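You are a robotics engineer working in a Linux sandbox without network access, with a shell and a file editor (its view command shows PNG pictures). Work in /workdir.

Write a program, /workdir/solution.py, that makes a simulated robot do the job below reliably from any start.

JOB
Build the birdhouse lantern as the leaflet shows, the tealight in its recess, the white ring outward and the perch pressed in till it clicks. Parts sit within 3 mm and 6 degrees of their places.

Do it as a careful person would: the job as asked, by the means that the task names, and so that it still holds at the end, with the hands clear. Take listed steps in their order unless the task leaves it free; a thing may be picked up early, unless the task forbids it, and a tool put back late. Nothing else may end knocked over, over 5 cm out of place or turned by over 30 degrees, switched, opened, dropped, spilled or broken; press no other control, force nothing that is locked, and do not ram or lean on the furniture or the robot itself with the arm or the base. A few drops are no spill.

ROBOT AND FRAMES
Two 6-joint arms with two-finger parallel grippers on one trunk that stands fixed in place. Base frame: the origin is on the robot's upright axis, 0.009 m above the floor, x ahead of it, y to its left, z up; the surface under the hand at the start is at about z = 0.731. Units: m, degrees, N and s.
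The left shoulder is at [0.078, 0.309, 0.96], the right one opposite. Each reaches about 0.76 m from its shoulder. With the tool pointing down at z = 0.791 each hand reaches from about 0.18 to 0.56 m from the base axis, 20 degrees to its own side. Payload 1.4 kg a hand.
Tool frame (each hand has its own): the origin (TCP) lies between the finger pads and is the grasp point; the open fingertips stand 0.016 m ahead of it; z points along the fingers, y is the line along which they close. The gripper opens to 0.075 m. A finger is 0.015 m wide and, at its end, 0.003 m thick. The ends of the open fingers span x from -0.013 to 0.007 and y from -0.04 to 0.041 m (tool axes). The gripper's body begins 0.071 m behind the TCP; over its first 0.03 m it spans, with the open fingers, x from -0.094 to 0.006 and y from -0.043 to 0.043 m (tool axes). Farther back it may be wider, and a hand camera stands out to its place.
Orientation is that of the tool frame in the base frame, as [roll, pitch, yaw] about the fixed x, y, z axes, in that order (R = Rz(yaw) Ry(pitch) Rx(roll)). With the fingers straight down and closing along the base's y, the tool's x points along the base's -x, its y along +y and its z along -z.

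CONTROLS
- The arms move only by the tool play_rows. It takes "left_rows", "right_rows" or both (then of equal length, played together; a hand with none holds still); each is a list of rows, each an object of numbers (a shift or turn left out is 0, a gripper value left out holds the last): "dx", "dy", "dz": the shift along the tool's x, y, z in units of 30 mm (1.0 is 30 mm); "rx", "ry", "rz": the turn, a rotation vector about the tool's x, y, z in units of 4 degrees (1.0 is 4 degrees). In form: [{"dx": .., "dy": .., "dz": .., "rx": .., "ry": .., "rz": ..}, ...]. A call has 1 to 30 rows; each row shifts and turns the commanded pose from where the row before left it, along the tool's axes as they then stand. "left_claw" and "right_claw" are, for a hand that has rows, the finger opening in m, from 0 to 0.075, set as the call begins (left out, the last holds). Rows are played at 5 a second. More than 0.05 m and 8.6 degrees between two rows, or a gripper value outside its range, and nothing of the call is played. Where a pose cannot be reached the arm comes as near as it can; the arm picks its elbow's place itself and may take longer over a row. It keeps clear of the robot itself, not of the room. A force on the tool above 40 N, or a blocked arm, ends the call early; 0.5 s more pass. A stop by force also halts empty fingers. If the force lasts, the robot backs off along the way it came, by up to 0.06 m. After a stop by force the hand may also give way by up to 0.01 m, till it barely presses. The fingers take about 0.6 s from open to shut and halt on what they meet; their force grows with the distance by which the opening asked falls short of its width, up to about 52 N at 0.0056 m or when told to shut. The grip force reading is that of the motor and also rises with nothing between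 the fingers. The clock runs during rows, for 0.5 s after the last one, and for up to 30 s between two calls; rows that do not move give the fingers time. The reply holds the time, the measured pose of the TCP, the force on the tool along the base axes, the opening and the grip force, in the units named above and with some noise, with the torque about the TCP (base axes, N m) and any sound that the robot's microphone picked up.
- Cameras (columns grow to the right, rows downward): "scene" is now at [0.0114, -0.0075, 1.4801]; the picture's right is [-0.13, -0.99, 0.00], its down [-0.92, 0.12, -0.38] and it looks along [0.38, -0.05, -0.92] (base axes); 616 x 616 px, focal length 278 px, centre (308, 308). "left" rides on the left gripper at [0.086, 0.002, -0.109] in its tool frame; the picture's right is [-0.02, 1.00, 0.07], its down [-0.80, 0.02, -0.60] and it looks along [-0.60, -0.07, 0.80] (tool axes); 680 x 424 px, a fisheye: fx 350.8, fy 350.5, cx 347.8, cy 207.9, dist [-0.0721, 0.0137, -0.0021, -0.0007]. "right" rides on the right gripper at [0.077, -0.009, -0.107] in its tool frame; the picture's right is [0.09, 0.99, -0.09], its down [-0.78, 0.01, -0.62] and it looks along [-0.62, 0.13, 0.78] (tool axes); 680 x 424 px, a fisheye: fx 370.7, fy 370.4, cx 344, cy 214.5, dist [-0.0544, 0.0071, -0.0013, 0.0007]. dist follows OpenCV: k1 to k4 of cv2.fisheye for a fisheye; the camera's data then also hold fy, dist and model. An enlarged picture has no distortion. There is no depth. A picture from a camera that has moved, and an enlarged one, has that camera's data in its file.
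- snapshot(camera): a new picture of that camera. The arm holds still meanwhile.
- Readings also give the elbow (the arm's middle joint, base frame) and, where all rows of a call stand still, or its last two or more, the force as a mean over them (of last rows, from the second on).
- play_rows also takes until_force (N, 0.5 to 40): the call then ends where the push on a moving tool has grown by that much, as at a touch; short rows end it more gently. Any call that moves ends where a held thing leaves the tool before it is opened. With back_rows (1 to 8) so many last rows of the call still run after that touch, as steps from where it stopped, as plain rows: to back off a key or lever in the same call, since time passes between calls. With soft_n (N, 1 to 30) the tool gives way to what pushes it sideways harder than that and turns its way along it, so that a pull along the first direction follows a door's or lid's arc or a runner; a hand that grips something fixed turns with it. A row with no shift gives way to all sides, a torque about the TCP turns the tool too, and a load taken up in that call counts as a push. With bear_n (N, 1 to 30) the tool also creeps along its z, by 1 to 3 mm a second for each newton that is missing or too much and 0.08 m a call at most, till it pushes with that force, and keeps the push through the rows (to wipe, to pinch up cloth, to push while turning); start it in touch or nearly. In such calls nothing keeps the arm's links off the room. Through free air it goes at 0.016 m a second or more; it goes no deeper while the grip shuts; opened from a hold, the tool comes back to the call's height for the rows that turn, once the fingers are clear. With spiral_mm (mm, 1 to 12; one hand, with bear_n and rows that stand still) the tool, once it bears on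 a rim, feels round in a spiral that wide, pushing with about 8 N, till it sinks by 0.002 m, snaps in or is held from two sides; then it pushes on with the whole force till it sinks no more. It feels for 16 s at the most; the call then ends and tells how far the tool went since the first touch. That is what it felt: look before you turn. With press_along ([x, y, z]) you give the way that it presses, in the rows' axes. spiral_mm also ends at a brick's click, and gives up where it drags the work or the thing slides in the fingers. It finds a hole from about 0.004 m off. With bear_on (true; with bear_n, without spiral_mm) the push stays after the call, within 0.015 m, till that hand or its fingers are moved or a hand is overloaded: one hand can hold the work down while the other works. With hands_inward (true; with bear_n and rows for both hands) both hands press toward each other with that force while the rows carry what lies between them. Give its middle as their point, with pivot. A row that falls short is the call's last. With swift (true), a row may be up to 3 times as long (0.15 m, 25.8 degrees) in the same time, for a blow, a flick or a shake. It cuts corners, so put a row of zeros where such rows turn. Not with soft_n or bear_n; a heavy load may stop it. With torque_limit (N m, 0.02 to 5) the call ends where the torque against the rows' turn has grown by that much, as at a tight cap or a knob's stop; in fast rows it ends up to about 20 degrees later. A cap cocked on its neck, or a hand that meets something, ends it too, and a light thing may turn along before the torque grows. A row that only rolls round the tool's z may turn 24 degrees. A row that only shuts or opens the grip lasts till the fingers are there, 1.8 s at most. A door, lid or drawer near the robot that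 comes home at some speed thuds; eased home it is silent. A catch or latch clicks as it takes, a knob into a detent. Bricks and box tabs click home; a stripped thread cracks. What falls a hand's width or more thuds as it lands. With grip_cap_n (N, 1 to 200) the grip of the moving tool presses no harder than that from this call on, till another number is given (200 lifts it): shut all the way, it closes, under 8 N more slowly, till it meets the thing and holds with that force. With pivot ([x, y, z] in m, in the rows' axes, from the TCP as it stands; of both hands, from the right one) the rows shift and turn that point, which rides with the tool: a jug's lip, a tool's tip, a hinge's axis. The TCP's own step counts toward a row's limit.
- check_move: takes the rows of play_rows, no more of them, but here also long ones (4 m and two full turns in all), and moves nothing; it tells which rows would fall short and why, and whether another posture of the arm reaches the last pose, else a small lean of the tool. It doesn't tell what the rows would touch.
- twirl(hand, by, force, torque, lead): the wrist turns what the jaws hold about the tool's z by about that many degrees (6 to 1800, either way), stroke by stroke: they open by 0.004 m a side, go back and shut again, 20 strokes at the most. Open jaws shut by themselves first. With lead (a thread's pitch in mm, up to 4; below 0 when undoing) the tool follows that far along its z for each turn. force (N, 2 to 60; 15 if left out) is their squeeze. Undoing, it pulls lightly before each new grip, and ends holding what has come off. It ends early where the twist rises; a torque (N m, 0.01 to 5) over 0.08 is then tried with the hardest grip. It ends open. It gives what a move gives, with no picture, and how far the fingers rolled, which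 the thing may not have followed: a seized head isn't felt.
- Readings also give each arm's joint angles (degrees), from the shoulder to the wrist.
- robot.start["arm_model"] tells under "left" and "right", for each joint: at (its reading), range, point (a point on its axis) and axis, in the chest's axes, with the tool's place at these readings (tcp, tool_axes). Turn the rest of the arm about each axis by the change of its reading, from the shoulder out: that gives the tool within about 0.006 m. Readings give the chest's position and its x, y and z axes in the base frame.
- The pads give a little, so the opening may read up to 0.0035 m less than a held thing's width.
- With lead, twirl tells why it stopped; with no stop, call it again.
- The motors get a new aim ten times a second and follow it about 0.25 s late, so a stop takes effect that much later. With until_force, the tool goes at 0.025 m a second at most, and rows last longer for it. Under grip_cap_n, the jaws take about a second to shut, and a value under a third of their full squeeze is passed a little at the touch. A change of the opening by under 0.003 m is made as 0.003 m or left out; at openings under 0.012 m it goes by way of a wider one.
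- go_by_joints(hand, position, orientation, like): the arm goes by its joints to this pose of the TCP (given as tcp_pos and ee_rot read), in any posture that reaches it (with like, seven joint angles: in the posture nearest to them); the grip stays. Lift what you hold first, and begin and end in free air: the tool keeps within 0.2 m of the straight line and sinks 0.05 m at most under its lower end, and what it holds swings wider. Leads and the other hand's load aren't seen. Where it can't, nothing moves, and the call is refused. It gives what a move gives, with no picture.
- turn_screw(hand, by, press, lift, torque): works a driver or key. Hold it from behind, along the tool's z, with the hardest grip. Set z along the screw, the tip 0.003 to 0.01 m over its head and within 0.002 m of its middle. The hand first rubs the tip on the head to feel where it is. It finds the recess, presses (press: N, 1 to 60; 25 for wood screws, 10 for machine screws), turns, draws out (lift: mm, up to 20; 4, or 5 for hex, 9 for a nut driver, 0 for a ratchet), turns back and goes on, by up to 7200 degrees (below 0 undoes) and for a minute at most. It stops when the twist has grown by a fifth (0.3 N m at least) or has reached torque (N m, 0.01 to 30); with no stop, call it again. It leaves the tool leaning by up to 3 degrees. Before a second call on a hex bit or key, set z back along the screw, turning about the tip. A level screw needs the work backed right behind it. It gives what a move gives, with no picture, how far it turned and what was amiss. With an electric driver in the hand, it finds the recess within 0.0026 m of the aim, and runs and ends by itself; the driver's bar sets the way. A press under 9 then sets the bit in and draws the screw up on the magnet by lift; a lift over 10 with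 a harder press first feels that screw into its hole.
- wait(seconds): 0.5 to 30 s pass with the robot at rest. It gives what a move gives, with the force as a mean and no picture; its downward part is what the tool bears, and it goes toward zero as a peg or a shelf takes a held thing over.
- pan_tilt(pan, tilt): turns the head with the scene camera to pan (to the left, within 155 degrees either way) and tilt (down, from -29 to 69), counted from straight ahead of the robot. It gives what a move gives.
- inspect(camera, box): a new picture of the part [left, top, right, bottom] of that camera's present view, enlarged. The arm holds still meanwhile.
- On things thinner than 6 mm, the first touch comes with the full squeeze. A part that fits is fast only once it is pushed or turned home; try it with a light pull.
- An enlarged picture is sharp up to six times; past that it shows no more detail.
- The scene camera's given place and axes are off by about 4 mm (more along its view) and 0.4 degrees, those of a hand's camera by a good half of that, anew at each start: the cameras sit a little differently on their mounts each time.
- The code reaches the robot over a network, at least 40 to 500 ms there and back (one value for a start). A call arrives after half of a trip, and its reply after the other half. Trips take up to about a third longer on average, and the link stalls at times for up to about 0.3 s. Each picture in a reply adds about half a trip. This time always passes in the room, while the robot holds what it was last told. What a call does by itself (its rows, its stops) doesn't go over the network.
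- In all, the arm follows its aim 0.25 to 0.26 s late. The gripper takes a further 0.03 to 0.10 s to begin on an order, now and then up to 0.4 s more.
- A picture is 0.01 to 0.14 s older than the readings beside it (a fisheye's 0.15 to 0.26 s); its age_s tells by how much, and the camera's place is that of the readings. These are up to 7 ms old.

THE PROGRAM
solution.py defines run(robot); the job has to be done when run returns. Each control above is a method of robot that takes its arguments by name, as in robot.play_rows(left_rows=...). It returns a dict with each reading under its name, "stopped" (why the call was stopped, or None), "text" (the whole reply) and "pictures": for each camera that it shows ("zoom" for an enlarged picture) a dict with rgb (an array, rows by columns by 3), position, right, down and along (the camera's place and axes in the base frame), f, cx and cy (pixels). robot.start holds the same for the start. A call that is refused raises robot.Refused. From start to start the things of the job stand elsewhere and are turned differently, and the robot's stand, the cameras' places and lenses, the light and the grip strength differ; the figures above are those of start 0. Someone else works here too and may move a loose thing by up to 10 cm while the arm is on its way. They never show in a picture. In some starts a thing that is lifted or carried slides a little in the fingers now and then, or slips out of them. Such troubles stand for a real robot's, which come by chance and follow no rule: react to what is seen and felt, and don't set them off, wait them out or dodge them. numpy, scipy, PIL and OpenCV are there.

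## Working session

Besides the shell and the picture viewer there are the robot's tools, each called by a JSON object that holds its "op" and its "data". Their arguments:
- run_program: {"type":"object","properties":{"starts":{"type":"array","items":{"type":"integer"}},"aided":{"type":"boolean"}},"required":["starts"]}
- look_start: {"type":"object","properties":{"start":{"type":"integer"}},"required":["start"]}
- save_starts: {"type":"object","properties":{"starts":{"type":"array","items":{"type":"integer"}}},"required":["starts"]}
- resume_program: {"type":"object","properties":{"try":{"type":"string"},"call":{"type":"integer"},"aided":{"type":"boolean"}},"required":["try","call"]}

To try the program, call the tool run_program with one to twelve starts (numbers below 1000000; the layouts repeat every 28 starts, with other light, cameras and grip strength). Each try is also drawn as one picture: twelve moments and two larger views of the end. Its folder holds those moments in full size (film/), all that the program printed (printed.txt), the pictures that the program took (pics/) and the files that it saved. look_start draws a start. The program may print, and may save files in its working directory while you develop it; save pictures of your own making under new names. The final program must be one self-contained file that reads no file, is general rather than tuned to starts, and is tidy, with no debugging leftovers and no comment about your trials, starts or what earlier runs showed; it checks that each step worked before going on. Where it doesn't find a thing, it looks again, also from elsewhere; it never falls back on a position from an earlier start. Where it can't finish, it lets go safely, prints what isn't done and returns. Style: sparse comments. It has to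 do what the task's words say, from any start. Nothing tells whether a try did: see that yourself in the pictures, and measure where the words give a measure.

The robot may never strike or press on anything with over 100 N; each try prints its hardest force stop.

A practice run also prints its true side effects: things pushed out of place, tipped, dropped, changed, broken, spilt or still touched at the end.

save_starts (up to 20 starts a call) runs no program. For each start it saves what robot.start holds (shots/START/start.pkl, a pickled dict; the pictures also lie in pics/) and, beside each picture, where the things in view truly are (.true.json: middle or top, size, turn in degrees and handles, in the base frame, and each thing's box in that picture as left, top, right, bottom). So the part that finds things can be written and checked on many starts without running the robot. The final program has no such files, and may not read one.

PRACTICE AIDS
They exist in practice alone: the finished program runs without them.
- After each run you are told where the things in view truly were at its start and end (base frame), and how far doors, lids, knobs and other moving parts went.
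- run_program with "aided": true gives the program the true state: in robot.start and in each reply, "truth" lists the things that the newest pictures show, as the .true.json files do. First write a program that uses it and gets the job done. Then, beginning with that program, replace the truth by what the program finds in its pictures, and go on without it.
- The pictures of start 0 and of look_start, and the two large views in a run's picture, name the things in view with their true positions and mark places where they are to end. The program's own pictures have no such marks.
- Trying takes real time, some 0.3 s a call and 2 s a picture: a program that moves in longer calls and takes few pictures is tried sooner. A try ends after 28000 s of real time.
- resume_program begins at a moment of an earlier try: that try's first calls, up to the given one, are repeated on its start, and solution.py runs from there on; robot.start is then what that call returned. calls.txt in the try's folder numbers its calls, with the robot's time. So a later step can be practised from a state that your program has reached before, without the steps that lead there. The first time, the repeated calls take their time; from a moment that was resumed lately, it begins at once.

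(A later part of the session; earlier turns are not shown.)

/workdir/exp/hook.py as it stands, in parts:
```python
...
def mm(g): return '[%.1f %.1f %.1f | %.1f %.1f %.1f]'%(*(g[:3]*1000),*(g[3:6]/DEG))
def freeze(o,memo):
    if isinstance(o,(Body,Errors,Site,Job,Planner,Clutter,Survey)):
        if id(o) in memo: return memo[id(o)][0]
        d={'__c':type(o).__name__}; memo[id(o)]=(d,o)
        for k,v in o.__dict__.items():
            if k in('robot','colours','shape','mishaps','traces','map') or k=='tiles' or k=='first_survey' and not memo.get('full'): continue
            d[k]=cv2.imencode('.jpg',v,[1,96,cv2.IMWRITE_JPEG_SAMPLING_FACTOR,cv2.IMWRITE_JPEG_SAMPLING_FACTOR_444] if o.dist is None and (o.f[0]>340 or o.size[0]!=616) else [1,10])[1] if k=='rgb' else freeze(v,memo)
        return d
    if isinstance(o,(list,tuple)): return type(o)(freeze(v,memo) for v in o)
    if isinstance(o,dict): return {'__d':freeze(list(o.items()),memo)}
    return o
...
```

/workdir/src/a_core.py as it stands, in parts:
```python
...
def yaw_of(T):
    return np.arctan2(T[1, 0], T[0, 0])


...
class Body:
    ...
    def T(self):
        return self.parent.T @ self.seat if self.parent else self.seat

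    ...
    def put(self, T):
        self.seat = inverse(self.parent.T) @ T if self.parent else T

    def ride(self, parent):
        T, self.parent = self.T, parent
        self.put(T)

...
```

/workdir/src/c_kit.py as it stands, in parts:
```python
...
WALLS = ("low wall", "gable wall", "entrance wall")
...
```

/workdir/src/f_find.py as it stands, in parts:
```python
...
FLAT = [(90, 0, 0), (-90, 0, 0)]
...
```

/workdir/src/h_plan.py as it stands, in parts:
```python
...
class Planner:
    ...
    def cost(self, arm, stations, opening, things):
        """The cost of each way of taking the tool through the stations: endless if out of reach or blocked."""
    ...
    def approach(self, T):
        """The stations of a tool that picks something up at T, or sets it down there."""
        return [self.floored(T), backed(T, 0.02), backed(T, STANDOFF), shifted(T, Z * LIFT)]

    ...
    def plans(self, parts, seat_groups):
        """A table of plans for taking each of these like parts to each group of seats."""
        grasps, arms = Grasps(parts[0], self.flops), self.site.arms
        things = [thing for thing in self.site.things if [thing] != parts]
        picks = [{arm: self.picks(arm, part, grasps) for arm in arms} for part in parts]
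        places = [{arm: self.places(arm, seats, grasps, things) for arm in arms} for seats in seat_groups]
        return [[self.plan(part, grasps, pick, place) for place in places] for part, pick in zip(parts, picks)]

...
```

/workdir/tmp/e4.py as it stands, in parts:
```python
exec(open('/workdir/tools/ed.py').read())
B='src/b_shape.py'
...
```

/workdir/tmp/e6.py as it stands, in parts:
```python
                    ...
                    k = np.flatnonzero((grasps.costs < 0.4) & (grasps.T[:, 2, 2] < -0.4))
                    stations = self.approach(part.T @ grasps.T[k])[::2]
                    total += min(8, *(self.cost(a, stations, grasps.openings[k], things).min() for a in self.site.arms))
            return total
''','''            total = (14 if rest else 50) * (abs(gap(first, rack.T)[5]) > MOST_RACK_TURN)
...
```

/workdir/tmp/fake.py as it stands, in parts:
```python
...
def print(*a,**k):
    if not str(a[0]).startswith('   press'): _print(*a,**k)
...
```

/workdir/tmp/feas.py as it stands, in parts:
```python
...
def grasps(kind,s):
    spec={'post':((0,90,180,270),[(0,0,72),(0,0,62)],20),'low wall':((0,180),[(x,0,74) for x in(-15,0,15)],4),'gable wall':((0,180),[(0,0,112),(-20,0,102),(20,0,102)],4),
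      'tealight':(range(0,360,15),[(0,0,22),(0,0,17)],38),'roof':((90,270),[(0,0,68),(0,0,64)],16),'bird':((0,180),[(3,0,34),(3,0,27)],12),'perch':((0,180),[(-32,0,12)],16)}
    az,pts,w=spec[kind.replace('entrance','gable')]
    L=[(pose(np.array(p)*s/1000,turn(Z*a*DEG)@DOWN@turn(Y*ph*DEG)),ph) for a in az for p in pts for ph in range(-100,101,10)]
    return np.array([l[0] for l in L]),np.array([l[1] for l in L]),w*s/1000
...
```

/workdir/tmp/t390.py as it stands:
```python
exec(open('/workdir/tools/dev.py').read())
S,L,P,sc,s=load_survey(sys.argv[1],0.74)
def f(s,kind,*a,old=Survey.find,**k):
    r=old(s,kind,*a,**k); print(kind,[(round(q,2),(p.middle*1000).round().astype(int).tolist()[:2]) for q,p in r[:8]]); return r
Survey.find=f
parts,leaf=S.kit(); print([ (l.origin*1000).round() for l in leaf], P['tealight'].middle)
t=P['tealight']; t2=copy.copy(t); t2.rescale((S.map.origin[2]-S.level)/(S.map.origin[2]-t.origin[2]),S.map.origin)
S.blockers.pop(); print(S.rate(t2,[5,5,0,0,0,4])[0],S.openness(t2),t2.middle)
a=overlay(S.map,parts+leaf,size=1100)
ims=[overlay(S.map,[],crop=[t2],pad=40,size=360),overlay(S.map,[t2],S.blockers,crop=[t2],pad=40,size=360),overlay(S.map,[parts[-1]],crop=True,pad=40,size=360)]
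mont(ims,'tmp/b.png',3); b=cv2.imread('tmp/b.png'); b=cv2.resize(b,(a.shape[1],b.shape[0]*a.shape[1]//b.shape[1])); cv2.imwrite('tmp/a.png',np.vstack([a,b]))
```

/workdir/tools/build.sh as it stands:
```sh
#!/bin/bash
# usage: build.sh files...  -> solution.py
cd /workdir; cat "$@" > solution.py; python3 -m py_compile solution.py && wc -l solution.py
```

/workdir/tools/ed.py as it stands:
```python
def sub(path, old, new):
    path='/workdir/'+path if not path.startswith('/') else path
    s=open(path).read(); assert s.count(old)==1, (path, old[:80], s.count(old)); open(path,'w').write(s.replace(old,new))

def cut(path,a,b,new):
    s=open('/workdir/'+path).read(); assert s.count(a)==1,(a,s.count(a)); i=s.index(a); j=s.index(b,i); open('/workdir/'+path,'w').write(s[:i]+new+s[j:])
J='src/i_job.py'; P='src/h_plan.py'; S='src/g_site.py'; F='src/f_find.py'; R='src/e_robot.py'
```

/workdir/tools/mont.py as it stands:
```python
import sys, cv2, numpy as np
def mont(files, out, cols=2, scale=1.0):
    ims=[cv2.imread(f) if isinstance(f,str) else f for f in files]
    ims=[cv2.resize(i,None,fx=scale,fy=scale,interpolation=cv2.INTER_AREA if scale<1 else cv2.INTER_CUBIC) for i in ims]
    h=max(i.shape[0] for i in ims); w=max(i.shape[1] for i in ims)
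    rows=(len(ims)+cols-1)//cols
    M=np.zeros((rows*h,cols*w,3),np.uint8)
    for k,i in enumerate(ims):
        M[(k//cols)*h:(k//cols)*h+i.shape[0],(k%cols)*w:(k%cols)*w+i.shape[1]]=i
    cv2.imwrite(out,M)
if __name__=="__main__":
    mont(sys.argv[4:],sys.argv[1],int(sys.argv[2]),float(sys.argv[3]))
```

```bash
cd /workdir && for r in 066_start326 063_start230; do python3 tmp/t390.py $r 2>&1 | tail -3 | cut -c1-300; done; sed -n 60,110p tools/dev.py | cut -c1-260
```

```text
tealight [(np.float64(0.85), [305, -170]), (np.float64(0.34), [664, 394]), (np.float64(0.33), [289, -391]), (np.float64(0.31), [601, 351]), (np.float64(0.28), [832, 512]), (np.float64(0.28), [204, -324]), (np.float64(0.27), [290, -391]), (np.float64(0.26), [464, -341])]
[array([ 641., -212.,  740.])] [ 0.308  -0.167   0.7496]
0.8411798017064076 1 [ 0.305  -0.1699  0.7564]
tealight [(np.float64(0.82), [341, -137]), (np.float64(0.41), [403, -492]), (np.float64(0.4), [404, -492]), (np.float64(0.37), [620, 325]), (np.float64(0.37), [620, 325]), (np.float64(0.36), [688, 262]), (np.float64(0.35), [689, 262]), (np.float64(0.35), [736, -18])]
[array([1085.,  274.,  740.]), array([ 521., -324.,  740.]), array([ 157., -784.,  740.])] [ 0.342  -0.129   0.7617]
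0.8137264049421498 1 [ 0.3406 -0.1368  0.7558]
def shapefit(make,free,items,iters=(2,1.5,1,.7,.5,.3,.3),minsup=0.4,par=None):
    "make(**par)->{kind:Shape}; items: (list of (view,part,blockers), doubts)"
    import inspect
    par={**{k:float(p.default) for k,p in inspect.signature(make).parameters.items()},**(par or {})}; free=free.split() if free else list(par); n=len(free); p0=dict(par)
    homes=[{b:b.seat for b in D} for _,D in items]
    for sp in iters:
        base=make(**par); dE={k:[] for k in base}
        for k in free:
            for eps in (0.01,-0.01,0.002):
                alt=make(**{**par,k:par[k]+eps})
                if all(alt[j].edges.shape==base[j].edges.shape and abs(alt[j].edges[:,0]-base[j].edges[:,0]).max()<3e-4 for j in base): break
            else: print('bad',k); alt=base
            for j in base: dE[j].append((alt[j].edges[:,0]-base[j].edges[:,0])/eps)
        key={j:{e.tobytes():i for i,e in enumerate(base[j].edges)} for j in base}
        H=np.eye(n)/2.**2; g=H@np.array([p0[k]-par[k] for k in free]); sups=[]
        for (L,D),hm in zip(items,homes):
            for v,p,b in L: p.shape=base.get(p.kind,p.shape)
            ts=[t for v,p,b in L if len((t:=Track(v,p,[p,*b])).edges)]
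            if not ts: sups.append(0); continue
            fit(ts,D,(sp,),hm); sups.append(np.mean([t.support for t in ts]))
            if sups[-1]<minsup: continue
            J=[];A=[]
            for t in ts:
                J.append(np.hstack([t.rates(b) for b in D])); a=np.zeros((len(t.edges),n))
                if t.part.kind in base:
                    idx=[key[t.part.kind][e.tobytes()] for e in t.edges]; f=lambda P:(t.view.project(t.part.place(P))*t.normal).sum(1)
                    for k in range(n): a[:,k]=(f(t.edges[:,0]+dE[t.part.kind][k][idx]*0.01)-f(t.edges[:,0]))/0.01
                A.append(a)
            J=np.vstack(J);A=np.vstack(A); miss,w=np.hstack([t.misses() for t in ts])
            Hb=np.linalg.inv(block_diag(*D.values()))+J.T@(J*w[:,None]); C=A.T@(J*w[:,None])
            H+=A.T@(A*w[:,None])-C@np.linalg.solve(Hb,C.T); g+=A.T@(w*miss)
        x=np.linalg.solve(H,g)
        for k,name in enumerate(free): par[name]+=np.clip(x[k],-2,2)
    sd=np.sqrt(np.diag(np.linalg.inv(H)))
    print(' '.join('%s=%.2f(%.2f)'%(k,par[k],sd[i]) for i,k in enumerate(free)),np.round(sups,2))
    return par,sups
exec(open('/workdir/exp/hook.py').read())
def rundir(r): return sorted(glob.glob('/workdir/runs/'+(r if 'start' in r else '*_start'+r)))[-1]
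def load_look(r,n): return thaw(pickle.load(open(rundir(r)+'/look%03d.pkl'%int(n),'rb')),{})
def load_survey(f,level=None):
    f=rundir(f.replace('runs/','')); s=int(f.split('start')[1]); P,sc,z0=truth_parts(s)
    if os.path.exists(f+'/data.pkl'):
        d=pickle.load(open(f+'/data.pkl','rb')); ps=[d['scene']]+d['tiles']
    else: ps=[loadpic(p) for p in sorted(glob.glob(f+'/pics/*.png'))[3:10]]
    w,*tiles=[View.of(p) for p in ps]; L=[]
    S=Survey([w,*tiles],level or z0,[Part('plate',np.eye(4))]); S.wide=w
    return S,L,P,sc,s
def look_items(run,ns,kinds,joint=False,least=0.15):
    "items for shapefit from saved looks"
    items=[]
    for n in ns:
```

```bash
cd /workdir && cat src/a_core.py
```

```text
"""Builds the birdhouse lantern: tealight, posts, walls, perch, roof and bird."""
import collections
import contextlib
import copy
import dataclasses
import functools
import itertools

import cv2
import numpy as np
from numpy.lib.stride_tricks import sliding_window_view
from scipy.linalg import block_diag
from scipy.spatial import Delaunay, KDTree
from scipy.spatial.transform import Rotation

HANDS = ("left", "right")
SIDE = {"left": 1.0, "right": -1.0}
X, Y, Z = np.eye(3)
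DEG = np.pi / 180


class Trouble(Exception):
    """A step did not work."""


class Surprise(Trouble):
    """Things are not as planned, but it is known how they are."""


# ---------------------------------------------------------------- poses

def unit(v):
    v = np.asarray(v, float)
    return v / np.maximum(norm(v), 1e-12)[..., None]


def turn(vector):
    return Rotation.from_rotvec(np.array(vector, float)).as_matrix()


def turn_vector(R):
    return Rotation.from_matrix(np.array(R)).as_rotvec()


def pose(p=(0, 0, 0), R=np.eye(3)):
    p, R = np.asarray(p, float), np.asarray(R, float)
    T = np.zeros(np.broadcast_shapes(p.shape[:-1], R.shape[:-2]) + (4, 4))
    T[..., :3, :3], T[..., :3, 3], T[..., 3, 3] = R, p, 1
    return T


def upright(p, yaw):
    return pose(p, turn(Z * yaw))


def inverse(T):
    R = np.swapaxes(T[..., :3, :3], -1, -2)
    return pose(-(R @ T[..., :3, 3:])[..., 0], R)


def apply(T, points):
    points = np.asarray(points, float)
    if points.ndim == 1:
        return T[..., :3, :3] @ points + T[..., :3, 3]
    return points @ np.swapaxes(T[..., :3, :3], -1, -2) + T[..., None, :3, 3]


def shifted(T, shift):
    return pose(T[..., :3, 3] + shift, T[..., :3, :3])


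def nudged(T, step):
    """T shifted by step[:3] and turned about its own origin by step[3:], in base axes."""
    return pose(T[..., :3, 3] + step[..., :3], turn(step[..., 3:]) @ T[..., :3, :3])


def gap(A, B):
    """The step that takes A to B."""
    R = B[..., :3, :3] @ np.swapaxes(A[..., :3, :3], -1, -2)
    return np.concatenate([B[..., :3, 3] - A[..., :3, 3], turn_vector(R)], -1)


def yaw_of(T):
    return np.arctan2(T[1, 0], T[0, 0])


def lean_of(T):
    return np.arccos(np.clip(T[..., 2, 2], -1, 1))


def wrap(angle, period=2 * np.pi):
    return (angle + period / 2) % period - period / 2


def norm(v):
    return np.sqrt(np.einsum("...i,...i", v, v))


def grid(*axes):
    return np.stack(np.meshgrid(*axes, indexing="ij"), -1).reshape(-1, len(axes))


class Body:
    """Something with a pose. It may ride on another body."""

    def __init__(self, seat, parent=None):
        self.seat, self.parent = seat, parent

    @property
    def T(self):
        return self.parent.T @ self.seat if self.parent else self.seat

    @property
    def origin(self):
        return self.T[:3, 3]

    @property
    def chain(self):
        return [self] + (self.parent.chain if self.parent else [])

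    def put(self, T):
        self.seat = inverse(self.parent.T) @ T if self.parent else T

    def ride(self, parent):
        T, self.parent = self.T, parent
        self.put(T)

    def doubt(self, sigmas, frame=None):
        """The covariance of a step of this body, from spreads (mm, degrees) along a frame's axes."""
        frame = self.T if frame is None else frame
        M = np.kron(np.eye(2), frame[:3, :3])
        M[:3, 3:] = np.cross(frame[:3, :3].T, self.origin - frame[:3, 3]).T
        M = M * np.maximum(sigmas, 0.003) * np.repeat([0.001, DEG], 3)
        return M @ M.T


# ---------------------------------------------------------------- arm kinematics

DOWN = np.diag([-1.0, 1.0, -1.0])
UPPER_ARM, FOREARM, FOREARM_BEND = 0.264, np.hypot(0.245, 0.06), np.arctan2(0.245, 0.06)
SHOULDER_OUT, WRIST_LINK = 0.02, 0.074
WRIST_TO_TCP = np.array([0.044, 0, 0.1663])
JOINT_LOW = np.array([-100, -88, -88, -178, -88, -118]) * DEG
JOINT_HIGH = np.array([100, 118, 85, -2, 88, 118]) * DEG
JOINT_STIFFNESS = np.array([280, 280, 200, 12, 12, 10])


def arm_base(hand):
    return np.array([0.06, 0.3 * SIDE[hand], 0.96])


def joints_of(hand, T):
    """Joint angles for tool poses T, and how far the elbow is from stretching out (m)."""
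    R = T[..., :3, :3]
    w = T[..., :3, 3] - R @ WRIST_TO_TCP - arm_base(hand)
    swing = np.arctan2(w[..., 1], w[..., 0])
    c, s = np.cos(swing)[..., None], np.sin(swing)[..., None]
    M = R @ DOWN
    out, across = c * M[..., 0, :] + s * M[..., 1, :], c * M[..., 1, :] - s * M[..., 0, :]
    pitch = np.arctan2(out[..., 2], M[..., 2, 2])
    side = -np.arcsin(np.clip(across[..., 2], -1, 1))
    roll = np.arctan2(across[..., 0], across[..., 1])
    r = np.hypot(w[..., 0], w[..., 1]) + WRIST_LINK * np.sin(pitch) - SHOULDER_OUT
    h = w[..., 2] + WRIST_LINK * np.cos(pitch)
    d = np.hypot(r, h)
    bend = np.arccos(np.clip((d * d - UPPER_ARM ** 2 - FOREARM ** 2) / (2 * UPPER_ARM * FOREARM), -1, 1))
    lift = np.arctan2(r, h) - np.arctan2(FOREARM * np.sin(bend), UPPER_ARM + FOREARM * np.cos(bend))
    elbow = bend - FOREARM_BEND
    q = np.stack([swing, lift, elbow, wrap(pitch - lift - elbow), side, roll], -1)
    return q, UPPER_ARM + FOREARM - d


def arm_points(hand, q):
    """Shoulder, elbow and both wrist joints for joint angles q."""
    out = np.stack([np.cos(q[..., 0]), np.sin(q[..., 0]), 0 * q[..., 0]], -1)
    points = [arm_base(hand) + SHOULDER_OUT * out]
    angles = (q[..., 1], q[..., 1] + q[..., 2] + FOREARM_BEND, q[..., 1:4].sum(-1) + np.pi)
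    for length, a in zip((UPPER_ARM, FOREARM, WRIST_LINK), angles):
        points.append(points[-1] + length * (np.sin(a)[..., None] * out + np.cos(a)[..., None] * Z))
    return np.stack(points, -2)


def tool_at(hand, q):
    angles = np.stack([q[..., 0], q[..., 1:4].sum(-1), q[..., 4]], -1)
    R = Rotation.from_euler("ZYX", angles).as_matrix() @ turn(q[..., 5:] * Z) @ DOWN
    return pose(arm_points(hand, q)[..., 3, :] + R @ WRIST_TO_TCP, R)


def joint_axes(hand, T):
    """A point on each joint's axis and that axis, with the tool at T."""
    q = joints_of(hand, T)[0]
    shoulder, elbow, wrist, knuckle = arm_points(hand, q)
    across = turn(Z * q[0]) @ Y
    side = turn(Z * q[0]) @ turn(Y * q[1:4].sum()) @ X
    return (np.array([arm_base(hand), shoulder, elbow, wrist, knuckle, knuckle]),
            np.array([Z, across, across, across, side, -T[:3, 2]]))


def joint_moves(hand, T):
    """The step of the tool at T for a turn of each joint."""
    points, axes = joint_axes(hand, T)
    return np.c_[np.cross(axes, T[:3, 3] - points), axes]


def lead_for(hand, T, force):
    """The step by which the command has to lead the tool at T for it to push with that force."""
    moves = joint_moves(hand, T)
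    return (moves[:, :3] @ force / JOINT_STIFFNESS) @ moves


def joint_room(hand, T):
    """How far the poses T are inside the arm's range, as an angle; below 0 where out of reach."""
    q, slack = joints_of(hand, T)
    room = np.minimum(q - JOINT_LOW, JOINT_HIGH - q).min(-1)
    return np.minimum(room, (slack - 0.002) * 8)


# ---------------------------------------------------------------- cameras

OPPONENT = np.array([[0.33, 0.34, 0.33], [0.9, -0.9, 0], [0.45, 0.45, -0.9]], np.float32).T


class View(Body):
    """A picture with its lens and the pose of its camera."""

    def __init__(self, rgb, seat, f, centre, dist=None, parent=None):
        super().__init__(seat, parent)
        self.rgb, self.f, self.centre, self.dist = rgb, np.ones(2) * f, np.asarray(centre, float), dist
        self.size = np.array(rgb.shape[1::-1])
        self.colours = cv2.GaussianBlur(rgb.astype(np.float32), (0, 0), 0.6) @ OPPONENT

    @classmethod
    def of(cls, picture):
        axes = np.column_stack([picture["right"], picture["down"], picture["along"]])
        return cls(np.ascontiguousarray(picture["rgb"], np.uint8), pose(picture["position"], turn(turn_vector(axes))),
                   (picture["f"], picture.get("fy", picture["f"])), (picture["cx"] - 0.5, picture["cy"] - 0.5),
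                   picture["dist"] if picture.get("model") == "fisheye" else None)

    def shrunk(self, factor):
        rgb = cv2.resize(self.rgb, None, fx=factor, fy=factor, interpolation=cv2.INTER_AREA)
        return View(rgb, np.eye(4), self.f * factor, (self.centre + 0.5) * factor - 0.5, self.dist, self)

    def project(self, points):
        local = apply(inverse(self.T), points)
        flat = local[..., :2] / np.maximum(local[..., 2:], 1e-4)
        if self.dist is not None:
            r = np.maximum(norm(flat), 1e-9)
            a = np.arctan(r)
            flat = flat * (a * np.polyval([*self.dist[::-1], 1], a * a) / r)[..., None]
        return flat * self.f + self.centre

    def rays(self, uv):
        flat = (np.asarray(uv, float) - self.centre) / self.f
        if self.dist is not None:
            a = r = np.maximum(norm(flat), 1e-9)
            for _ in range(8):
                a = r / np.polyval([*self.dist[::-1], 1], a * a)
            flat = flat * (np.tan(np.minimum(a, 1.5)) / r)[..., None]
        return unit(np.concatenate([flat, np.ones_like(flat[..., :1])], -1)) @ self.T[:3, :3].T

    def on_level(self, uv, z):
        rays = self.rays(uv)
        return self.origin + rays * ((z - self.origin[2]) / rays[..., 2])[..., None]

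    def sees(self, points, margin=0):
        uv = self.project(points)
        ahead = unit(points - self.origin) @ self.T[:3, 2] > 0.55
        return np.all((uv >= margin) & (uv <= self.size - 1 - margin), -1) & ahead

    def density(self, point):
        """Pixels to the metre at that point."""
        return self.f[0] / norm(point - self.origin)
```

```bash
cd /workdir && sed -n 1,86p src/b_shape.py; cat src/c_kit.py
```

```text
# ---------------------------------------------------------------- solids

def oblong(a, b, radius=0.0, centre=(0, 0)):
    signs = np.array([(1, 1), (-1, 1), (-1, -1), (1, -1)])
    arc = np.linspace(0, np.pi / 2, 5 if radius else 1)
    return np.array([sign * (np.array([a, b]) / 2 - radius) + centre
                     + radius * np.array([np.cos(t + k * np.pi / 2), np.sin(t + k * np.pi / 2)])
                     for k, sign in enumerate(signs) for t in arc])


def ring(diameter, centre=(0, 0), sides=24):
    t = np.arange(sides) * 2 * np.pi / sides
    return np.c_[np.cos(t), np.sin(t)] * diameter / 2 + centre


def pieces_of(lines, length=0.005):
    """Cuts edges into short pieces: middle, half length as a vector, and both faces' normals."""
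    return np.array([(start + side * (k + 0.5) / count, side / count / 2, a, b) for start, side, a, b in lines
                     for count in [max(1, round(norm(side) / length))] for k in range(count)])


class Prism:
    """An outline (mm, anticlockwise) drawn out from low to high along the third of its axes."""

    def __init__(self, outline, low, high, colour=None, axes=np.eye(3)):
        self.outline, self.axes, self.colour = np.asarray(outline, float) / 1000, np.asarray(axes, float), colour
        self.low = np.r_[self.outline.min(0), low / 1000]
        self.high = np.r_[self.outline.max(0), high / 1000]
        self.cell = max((self.high - self.low)[:2].max() / 700, 5e-5)
        cells = (self.outline - self.low[:2]) / self.cell + 2
        mask = np.zeros(np.ceil(cells.max(0)[::-1] + 3).astype(int), np.uint8)
        cv2.fillPoly(mask, [np.round(cells * 16).astype(np.int32)], 1, shift=4)
        inner, outer = (cv2.distanceTransform(m, cv2.DIST_L2, 5) for m in (mask, 1 - mask))
        self.field = np.where(mask, 1 - inner, outer) * np.float32(self.cell)
        self.slender = mask.mean() < 0.2

    def distance(self, points, endless=False):
        p = points @ self.axes.T
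        near = np.clip(p[..., :2], self.low[:2], self.high[:2])
        i = ((near - self.low[:2]) / self.cell + 2.5).astype(int)
        flat, beyond = self.field[i[..., 1], i[..., 0]], norm(p[..., :2] - near)
        flat = np.where(beyond > 0, np.hypot(np.maximum(flat, 0), beyond), flat)
        along = np.maximum(self.low[2] - p[..., 2], p[..., 2] - self.high[2]) - endless
        return np.minimum(np.maximum(flat, along), 0) + np.hypot(np.maximum(flat, 0), np.maximum(along, 0))

    def chords(self, start, step):
        """Where the lines start + t * step enter and leave the prism's box, for t in 0..1."""
        o, d = start @ self.axes.T, step @ self.axes.T
        d = np.where(abs(d) < 1e-9, 1e-9, d)
        a, b = (self.low - o) / d, (self.high - o) / d
        return np.maximum(np.minimum(a, b).max(-1), 0), np.minimum(np.maximum(a, b).min(-1), 1)

    def edges(self, hollow=False):
        corners = np.c_[self.outline, np.zeros(len(self.outline))]
        sides = np.roll(corners, -1, 0) - corners
        normals = unit(np.cross(sides, Z)) * (-1 if hollow else 1)
        lines = []
        for k, (p, side, n) in enumerate(zip(corners, sides, normals)):
            lines += [(p + Z * self.low[2], side, n, -Z), (p + Z * self.high[2], side, n, Z),
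                      (p + Z * self.low[2], Z * (self.high[2] - self.low[2]), n, normals[k - 1])]
        return pieces_of(lines) @ self.axes


class Shape:
    """Prisms joined together, less those that are cut out of them."""

    def __init__(self, solids, cuts=()):
        self.solids, self.cuts = solids, cuts
        groups = [p.edges() for p in solids] + [p.edges(hollow=True) for p in cuts]
        colours = np.repeat([str(p.colour) for p in (*solids, *cuts)], [len(g) for g in groups])
        edges = np.concatenate(groups)
        keep = abs(self.distance(edges[:, 0])) < 4e-4
        self.edges, self.colours = edges[keep], colours[keep]
        ends = np.concatenate([self.edges[:, 0] + sign * self.edges[:, 1] for sign in (1, -1)])
        self.low, self.high = ends.min(0), ends.max(0)
        self.corners = np.array(list(itertools.product(*zip(self.low, self.high))))
        self.points = ends[np.unique(np.round(ends / 0.008), axis=0, return_index=True)[1]]

    def bulk(self):
        """Points on the edges and throughout the space between them."""
        lattice = grid(*(np.arange(low + 0.002, high, 0.018) for low, high in zip(self.low, self.high)))
        return np.r_[self.points, lattice[Delaunay(self.edges[:, 0]).find_simplex(lattice) >= 0]]



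# ---------------------------------------------------------------- the kit, at nominal size (mm)

WALLS = ("low wall", "gable wall", "entrance wall")
SIDEWAYS, LENGTHWAYS = np.array([X, Z, -Y]), np.array([Y, Z, X])
SOCKETS = [(50, 42), (-50, 42), (-50, -42), (50, -42)]
RACK_SOCKETS = [(-80, -33), (-80, 33), (-20, -33), (-20, 33)]
RACK_SLOTS = [(-56, -32), (56, -32), (-56, 32), (56, 32)]
GABLE = [(-44, 0), (44, 0), (44, 93.1), (0, 124), (-44, 93.1)]
POST = [(-10, -10), (10, -10), (10, -2.5), (5.4, -2.5), (5.4, 2.5), (10, 2.5), (10, 10), (2.5, 10), (2.5, 5.4),
        (-2.5, 5.4), (-2.5, 10), (-10, 10)]
SLOPES = [(-75.8, 5.6), (-75.8, 0), (0, 53.1), (75.8, 0), (75.8, 5.6), (0, 58.8)]
BIRD = [(-30.1, 39.6), (-28, 34.3), (-24.5, 27.8), (-19.5, 21.6), (-14, 17.3), (-9, 15.1), (-2.5, 14.2), (4, 14.9), (9, 16.9),
        (14, 20.6), (17.8, 25.8), (20, 32.3), (20.8, 38.3), (19.5, 42.8), (16, 46.3), (11.3, 48), (7, 46.8), (3.6, 43.3),
        (1, 38.6), (-1.5, 35.1), (-5, 33.3), (-10, 32.9), (-16, 33.9), (-22, 36.3), (-27, 39)]
WING = [(-16.3, 28), (-13, 24), (-7.5, 20.7), (-3.5, 19.7), (1.5, 21.6), (7.2, 25.8), (5, 28.2), (-1.5, 30.2), (-13, 29.3)]
FINGER_FACE = [(6.3, -58), (6.3, 14.5), (4.8, 16), (-3, 16), (-9.1, 11.5), (-27.7, -9), (-52.7, -31), (-94, -58)]
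FINGER_BACK = [(3.6, -55), (24.5, -55), (7.4, -13), (2.7, 14.5), (0.2, 16), (0, 14.5)]
FINGER_OUTLINE = [(6.2, 22.35, -48), (6.2, 7.6, -12.8), (6.2, 2.7, 14.5), (5.15, 1.2, 16), (4.3, 0.3, 16), (-6.1, -0.2, 13),
                  (-25.25, 0.5, -8), (-45.25, 2, -30)]
LEAFLET_FACE = np.array([X, [0, 0.5, 0.866], [0, -0.866, 0.5]])


def heart(height):
    t = np.linspace(2 * np.pi, 0, 28, endpoint=False)
    up = 13 * np.cos(t) - 5 * np.cos(2 * t) - 2 * np.cos(3 * t) - np.cos(4 * t)
    return np.c_[16 * np.sin(t) ** 3, up] * 1.06 + (0, height)


def board(outline, colour=None, half=2.0):
    return Prism(outline, -half, half, colour, SIDEWAYS)


def rod(diameter, sides, low, high, colour=None):
    return Prism(ring(diameter, sides=sides), low, high, colour, LENGTHWAYS)


def finger(side):
    """For its edges, a finger has only the outline that its hand's camera sees."""
    splay, outline = turn(np.array([2.9, 0, -0.25]) * side * DEG), np.array(FINGER_OUTLINE) * (1, side, 1) / 1000
    shape = Shape([Prism(FINGER_FACE, *sorted((-0.5 * side, -2.1 * side)), None, SIDEWAYS @ splay.T),
                   Prism(FINGER_BACK, *sorted((4.3 * side, 6.8 * side)), None, [side * Y, Z, side * X])])
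    shape.edges = pieces_of((a, b - a, X, -X) for a, b in itertools.pairwise(outline))
    return shape


SHAPES = {
    "floor": Shape([Prism(oblong(150, 134, 7), 0, 16, "brown")],
                   [Prism(oblong(13.3, 13.3, centre=c), 3.6, 16) for c in SOCKETS] + [Prism(ring(41), 10.5, 16)]),
    "post rack": Shape([Prism(oblong(210, 110, 6), 0, 16)],
                       [Prism(oblong(13.3, 13.3, centre=c), 3.6, 16) for c in RACK_SOCKETS]
                       + [Prism(ring(7.4, (60, 0), 12), 6, 16)]),
    "wall rack": Shape([Prism(oblong(220, 110, 6), 0, 19)], [Prism(oblong(93, 5.5, centre=c), 5, 19) for c in RACK_SLOTS]),
    "tealight": Shape([Prism(ring(38), 0, 18.6, "white"), Prism(ring(7.4, sides=12), 18.6, 32)]),
    "post": Shape([Prism(POST, 0, 80), Prism(oblong(11.6, 11.6), -11, 0)]),
    "low wall": Shape([board(oblong(72.4, 80, centre=(0, 40)), "teal")], [board(heart(48))]),
    "gable wall": Shape([board(GABLE, "green")], [board(heart(68))]),
    "entrance wall": Shape([board(GABLE, "yellow")], [board(ring(28.4, (0, 72))), board(ring(6.2, (0, 40), 12))]),
    "perch": Shape([rod(5.45, 12, 0, 6.3), rod(3.6, 12, 6.3, 7.3), rod(16.3, 6, -3.5, -0.55, "red"), rod(15.2, 6, -4.1, 0, "red"),
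                    rod(8.2, 12, -24, -4.1), rod(16.15, 6, -39.6, -24.6, "red"), rod(14.9, 6, -40.2, -24, "red")]),
    "roof": Shape([board(SLOPES, "red", 61.8), Prism(oblong(16, 125.8), 53.8, 74.2, "white")],
                  [Prism(ring(7, sides=12), 62, 74.2)]),
    "bird": Shape([board(BIRD, "blue", 6.3), board(WING, None, 6.6), board([(20, 36), (26.3, 38.2), (20, 40.6)], None, 2.5),
                   Prism(ring(6, sides=12), 0, 11), Prism(ring(13, sides=12), 11, 16)]),
    "leaflet": Shape([Prism(oblong(440, 322, centre=(0, 161)), -3, 0, "white", LEAFLET_FACE)],
                     [Prism(oblong(420, 139, centre=(0, up)), -0.5, 0, None, LEAFLET_FACE) for up in (80, 219)]),
    "plate": Shape([Prism(oblong(320, 874), 790, 861), Prism(oblong(80, 80, centre=(-30, 0)), 861, 1400),
                    *(Prism(ring(90, (60, y), 8), 861, 920) for y in (300, -300))]),
    "finger": finger(1),
    "thumb": finger(-1),
    "palm": Shape([Prism(oblong(100, 90, centre=(-44, 0)), -88, -57), Prism(ring(60, (-44, 0), 12), -195, -88),
                   Prism(oblong(30, 36, centre=(-80, 0)), -112, -88), Prism(oblong(90, 18, centre=(30, 0)), -128, -112),
                   Prism(oblong(36, 44, centre=(96, 0)), -144, -112)]),
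}
SYMMETRY = {"floor": 180, "roof": 180, "gable wall": 180, "low wall": 180, "post rack": 180, "tealight": 15}


def spot(x, y, z, yaw, scale):
    return upright(np.array([x, y, z]) * scale / 1000, yaw * DEG)
```

```bash
cd /workdir && cat src/*.py > tmp/all.py && python3 - <<'E'
import ast,re,collections
s=open('tmp/all.py').read(); t=ast.parse(s)
names=collections.Counter(re.findall(r'[A-Za-z_]\w*',re.sub(r'""".*?"""','',s,flags=re.S)))
for n in ast.walk(t):
    if isinstance(n,(ast.FunctionDef,ast.ClassDef)) and names[n.name]<2: print('unused def',n.name)
    if isinstance(n,ast.Name) and isinstance(n.ctx,ast.Store) and names[n.id]<2: print('unused name',n.id,n.lineno)
    if isinstance(n,ast.Attribute) and isinstance(n.ctx,ast.Store) and names[n.attr]<2: print('unused attr',n.attr,n.lineno)
    if isinstance(n,ast.FunctionDef):
        loads={x.id for x in ast.walk(n) if isinstance(x,ast.Name) and isinstance(x.ctx,ast.Load)}
        st={x.id for x in ast.walk(n) if isinstance(x,ast.Name) and isinstance(x.ctx,ast.Store)}|{a.arg for a in n.args.args}
        if (u:=st-loads-{'_','self'}): print(n.name,u)
print([(i+1,len(l)) for i,l in enumerate(s.split('\n')) if len(l)>130])
print(collections.Counter(min(len(l)//10*10,130) for l in s.split('\n')))
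E
grep -n "ride(\|yaw_of\|wrap(" tmp/all.py; python3 -m pyflakes tmp/all.py 2>&1 | head
```

```text
unused def yaw_of
unused def ride
[(950, 132), (2019, 132)]
Counter({0: 468, 20: 320, 30: 289, 40: 250, 60: 232, 50: 200, 70: 193, 90: 184, 80: 183, 110: 147, 100: 144, 10: 141, 120: 54, 130: 3})
83:def yaw_of(T):
91:def wrap(angle, period=2 * np.pi):
124:    def ride(self, parent):
169:    q = np.stack([swing, lift, elbow, wrap(pitch - lift - elbow), side, roll], -1)
533:    misses = [(abs(wrap(h - hue, 360)) - reach) / 10, (pale - s) / 0.12, (s - full) / 0.12, (0.15 - v) / 0.1]
python3.13: No module named pyflakes
```

```bash
cd /workdir && python3 - <<'E'
exec(open('tools/ed.py').read())
A='src/a_core.py'
sub(A,'''def yaw_of(T):
    return np.arctan2(T[1, 0], T[0, 0])


''','')
sub(A,'''    def ride(self, parent):
        T, self.parent = self.T, parent
        self.put(T)

''','')
s=open('exp/hook.py').read()
s=s.replace("def freeze(o,memo):","def yaw_of(T): return np.arctan2(T[1, 0], T[0, 0])\ndef _ride(self, parent): T, self.parent = self.T, parent; self.put(T)\nBody.ride=_ride\ndef freeze(o,memo):",1)
open('exp/hook.py','w').write(s)
E
awk 'length>130{print FILENAME": "FNR": "$0}' src/*.py; cat exp/drops.py; cat tools/sum.sh
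```

```text
src/f_find.py: 11:          "post": [*FLAT, (0, 0, 0), (180, 0, 0)], "bird": [(0, 0, 0), *FLAT], "perch": [(0, 0, 0)]} | dict.fromkeys(WALLS, FLAT[:1])
src/h_plan.py: 461:                 costs += self.cost(plans[0].arm, self.approach(part.T @ grasps.T[k])[::2], grasps.openings[k], self.site.things) / 2

# practice of recoveries: lets go of a part half way along a carry
DROPS={11:['low wall','bird'],17:['post','roof'],25:['entrance wall','bird'],26:['tealight','gable wall'],4:['post','low wall'],5:['tealight','perch','bird']}
def which(robot):
    key=lambda s:np.r_[s['left_tcp_pos'][:2],s['right_tcp_pos'][:2],s['head pan, tilt'][0]/100]
    return int(np.argmin([norm(key(robot.start)-key(pickle.load(open(f'/workdir/shots/{n}/start.pkl','rb')))) for n in range(28)]))
def inject(todo):
    def travel(s,arm,T,old=Job.travel):
        if arm.load and arm.load.kind in todo:
            todo.remove(arm.load.kind); path=s.planner.route(arm,T); arm.play(path[:len(path)//2+1])
            print('DROP c%d'%LOG['calls'],arm.load.kind,(arm.load.middle*1000).round())
            load,arm.load=arm.load,None; arm.grip(arm.opening+0.008); arm.grip(0); arm.load=load; arm.play([arm.aim])
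        old(s,arm,T)
    Job.travel=travel
def run(robot,old=run):
    inject(list(DROPS.get(which(robot),[]))); old(robot)
#!/bin/bash
# sum.sh <start|folder>... : only plans, setbacks, stops
for s in "$@"; do d=$(ls -d /workdir/runs/*_start$s /workdir/runs/$s 2>/dev/null | tail -1); echo "== $(basename $d)"
python3 - $d/log.txt <<'PY'
import sys,re
out=[];L=0;reach=0
for l in open(sys.argv[1]):
    l=l.rstrip()
    if m:=re.match(r' L(\d+)',l): L=int(m[1])
    elif m:=re.match(r'PLAN c(\d+) t\d+ cpu\d+ (...).*? ([\d.]+) (l|r)\w+ (\[\[.*\]\]) pitch (\S+) (\S+) skew (\S+) slide (\S+)',l):
        out.append('|L%d %s%s %s%s%s'%(L+1,m[2],m[3],m[4],'>'*m[5].count('], ['),(' sk'+m[8] if m[8]!='0/0' else '')+'_'*('RELAY' in l)))
    elif 'out of reach :' in l:
        j=re.search(r'joint (\d)',l); t='J'+(j[1] if j else '?')
        if out[-1]!=t: out.append(t)
    elif l.startswith('  !'):
        l=re.sub(r'stops so far: \d+, the hardest at \d+ N','',l); t=re.sub(r'stopped in row \d+ \(\w+ hand\): the force on the tool changed by.*got','',l).strip()
        if len(t)>7: out.append(t[:90])
    elif l.startswith(('   miss','   press','  grip','  view','front')): pass
    else: out.append(('@L%d '%L if l.startswith(('Setback','TROUBLE')) else '')+l.strip()[:110])
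print(' '.join(out))
PY
done
```

```bash
cd /workdir && python3 - <<'E'
exec(open('tools/ed.py').read())
sub(F,'''         "post": [*FLAT, (0, 0, 0), (180, 0, 0)], "bird": [(0, 0, 0), *FLAT], "perch": [(0, 0, 0)]} | dict.fromkeys(WALLS, FLAT[:1])
''','''         "post": [*FLAT, (0, 0, 0), (180, 0, 0)], "bird": [(0, 0, 0), *FLAT], "perch": [(0, 0, 0)],
         **dict.fromkeys(WALLS, FLAT[:1])}
''')
sub(P,'''                costs += self.cost(plans[0].arm, self.approach(part.T @ grasps.T[k])[::2], grasps.openings[k], self.site.things) / 2
''','''                stations = self.approach(part.T @ grasps.T[k])[::2]
                costs += self.cost(plans[0].arm, stations, grasps.openings[k], self.site.things) / 2
''')
E
bash tools/sum.sh 068_start323 | cut -c1-1500; grep -h -B1 "slipped out" runs/0[456]*/log.txt | grep -c "left the tool"; for d in runs/0[56]*; do grep -H "slipped out" $d/log.txt 2>/dev/null | cut -c6-90; done
```

```text
== 068_start323
|L1 tea0.4 r |L12 pos0.0 r DROP c88 post [ 480. -157.  934.] !c89 heard: thud @L14 Setback: the post slipped out of the fingers HUNT c100 post / 32 102 None [ 361. -246.  753.] lean 90  9s HUNT c100 perch / 24 96 None [ 370. -182.  750.] lean 0  1s |L15 pos0.0 r |L25 pos0.0 r |L33 pos0.2 r |L41 pos4.1 r> |L52 roo2.6 l SHOVE c307 wall rack ent r 2.5 (-78 45 -45) shoved (-72 42 -45) |L59 low0.2 l DROP c351 low wall [546.  98. 950.] !c353 heard: thud @L61 Setback: the low wall slipped out of the fingers HUNT c363 low wall / 43 90 None [669. 181. 779.] lean 93 askew 39s |L62 low1.6 l |L70 low4.5 l> @L70 Setback: the low wall is not where it was HUNT c423 low wall / 31 20 24 / 19 20 17 33 / 20 23 18 33 / 25 0 32 33 / 25 0 32 32 / 31 23 33 30 29 75 None [ |L71 low4.9 l> @L71 Setback: the low wall is not where it was HUNT c459 low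 wall / 31 19 10 25 / 20 23 0 18 33 / 19 24 0 19 33 / 24 1 26 31 32 / 23 1 26 30 32 / 32 24 0 33  |L72 low5.7 l> sk5/0 @L72 Setback: the low wall is not where it was @L72 TROUBLE the low wall is not where it was UNDONE ['low wall', 'gable wall', 'entrance wall', 'perch', 'roof', 'bird'] END calls 466 scale 1.054 level 0.7402
8
059_start75/log.txt:Setback: the perch slipped out of the fingers
060_start58/log.txt:Setback: the roof slipped out of the fingers
062_start207/log.txt:Setback: the roof slipped out of the fingers
065_start295/log.txt:Setback: the roof slipped out of the fingers
065_start298/log.txt:Setback: the post slipped out of the fingers
066_start323/log.txt:Setback: the roof slipped out of the fingers
068_start323/log.txt:Setback: the post slipped out of the fingers
068_start323/log.txt:Setback: the low wall slipped out of the fingers
068_start389/log.txt:Setback: the low wall slipped out of the fingers
068_start389/log.txt:Setback: the perch slipped out of the fingers
```

```bash
cd /workdir && for r in 059_start75 060_start58 062_start207 065_start295 065_start298 066_start323; do echo == $r; grep -B6 "slipped out" runs/$r/log.txt | grep -E "PLAN|grip|left the|thud|\*" | cut -c1-170 | tail -4; done; for d in runs/0[34]*; do grep -H "left the tool" $d/log.txt $d/printed.txt 2>/dev/null | cut -c6-90; done
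```

```text
== 059_start75
PLAN c464 t958 cpu116 perch 5.1 right [[-31.0, 0.0, 0.0]] pitch 0 0 skew 0/0 slide 0.0 [ 360. -150.] RELAY
  grip c473 14.1 mm 55.9 N
 L86 c475 r per*85 per*[-0.7 -0.0 0.5 | 0.2 -0.6 -0.6]
  !c476 stopped in row 3 (right hand): the held thing left the tool; the commanded pose is now the measured one
== 060_start58
PLAN c663 t1330 cpu251 roof 0.2 left [[0.0, 0.0, 66.0]] pitch 30 30 skew 0/0 slide 0.002 [0. 0.] 
  grip c673 14.8 mm 50.1 N
 L118 c675 l roo*92 roo*[1.1 0.2 -1.1 | -0.1 0.1 0.1]
  !c676 heard: thud stopped in row 5 (left hand): the held thing left the tool; the commanded pose is now the measured one
== 062_start207
PLAN c714 t1686 cpu312 roof 0.2 right [[0.0, 0.0, 66.0]] pitch 20 20 skew 0/0 slide 0.002 [0. 0.] 
  grip c724 14.8 mm 55.0 N
 L121 c726 r roo*94 roo*[-0.4 -0.9 -2.2 | 0.3 -0.1 0.1]
  !c727 stopped in row 4 (right hand): the held thing left the tool; the commanded pose is now the measured one
== 065_start295
PLAN c473 t1091 cpu185 low wall 27.7 left [[-27.0, 0.0, 53.0], [0.0, 0.0, 12.0], [0.0, 0.0, 74.0]] pitch 35 40 skew 5/-10 slide 0 [53.  0.] 
== 065_start298
PLAN c53 t135 cpu31 post 0.0 right [[0.0, 0.0, 72.0]] pitch 10 10 skew 0/0 slide 0 [52. 43.] 
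  grip c62 19.8 mm 56.9 N
 L11 c64 r pos*95 pos*[-0.5 -1.7 -0.0 | 0.6 -0.1 -0.1]
  !c65 heard: thud stopped in row 6 (right hand): the held thing left the tool; the commanded pose is now the measured one
== 066_start323
PLAN c622 t1441 cpu303 roof 0.3 right [[0.0, 0.0, 73.0]] pitch 40 40 skew 0/0 slide 0.002 [0. 0.] 
  grip c633 16.5 mm 57.8 N
 L108 c635 r roo*93 roo*[-1.6 -0.4 -0.6 | -0.2 -0.3 -0.0]
  !c636 stopped in row 4 (right hand): the held thing left the tool; the commanded pose is now the measured one
035_start14/log.txt:  !c660 heard: thud stopped in row 8 (right hand): the held thing
039_start12/log.txt:  !c699 stopped in row 6 (left hand): the held thing left the too
039_start13/log.txt:  !c353 stopped in row 5 (right hand): the held thing left the to
039_start13/log.txt:  !c374 stopped in row 5 (right hand): the held thing left the to
039_start7/log.txt:  !c804 stopped in row 3 (right hand): the held thing left the too
040_start11/log.txt:  !c754 stopped in row 2 (left hand): the held thing left the too
047_start41/log.txt:  !c533 heard: thud stopped in row 5 (left hand): the held thing 
```

```bash
cd /workdir && tools/build.sh src/*.py exp/hook.py && python3 tmp/fake.py 9 | cut -c1-300
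```

```text
2903 solution.py
9 t p p p p lo:l1.9(30,30 sk0/6) lo:l3.6(-30,-30 sl10) e g pe:r3.4(40,40) seen0.97 r bi:l5.1(10,10 sl1) 38s
```

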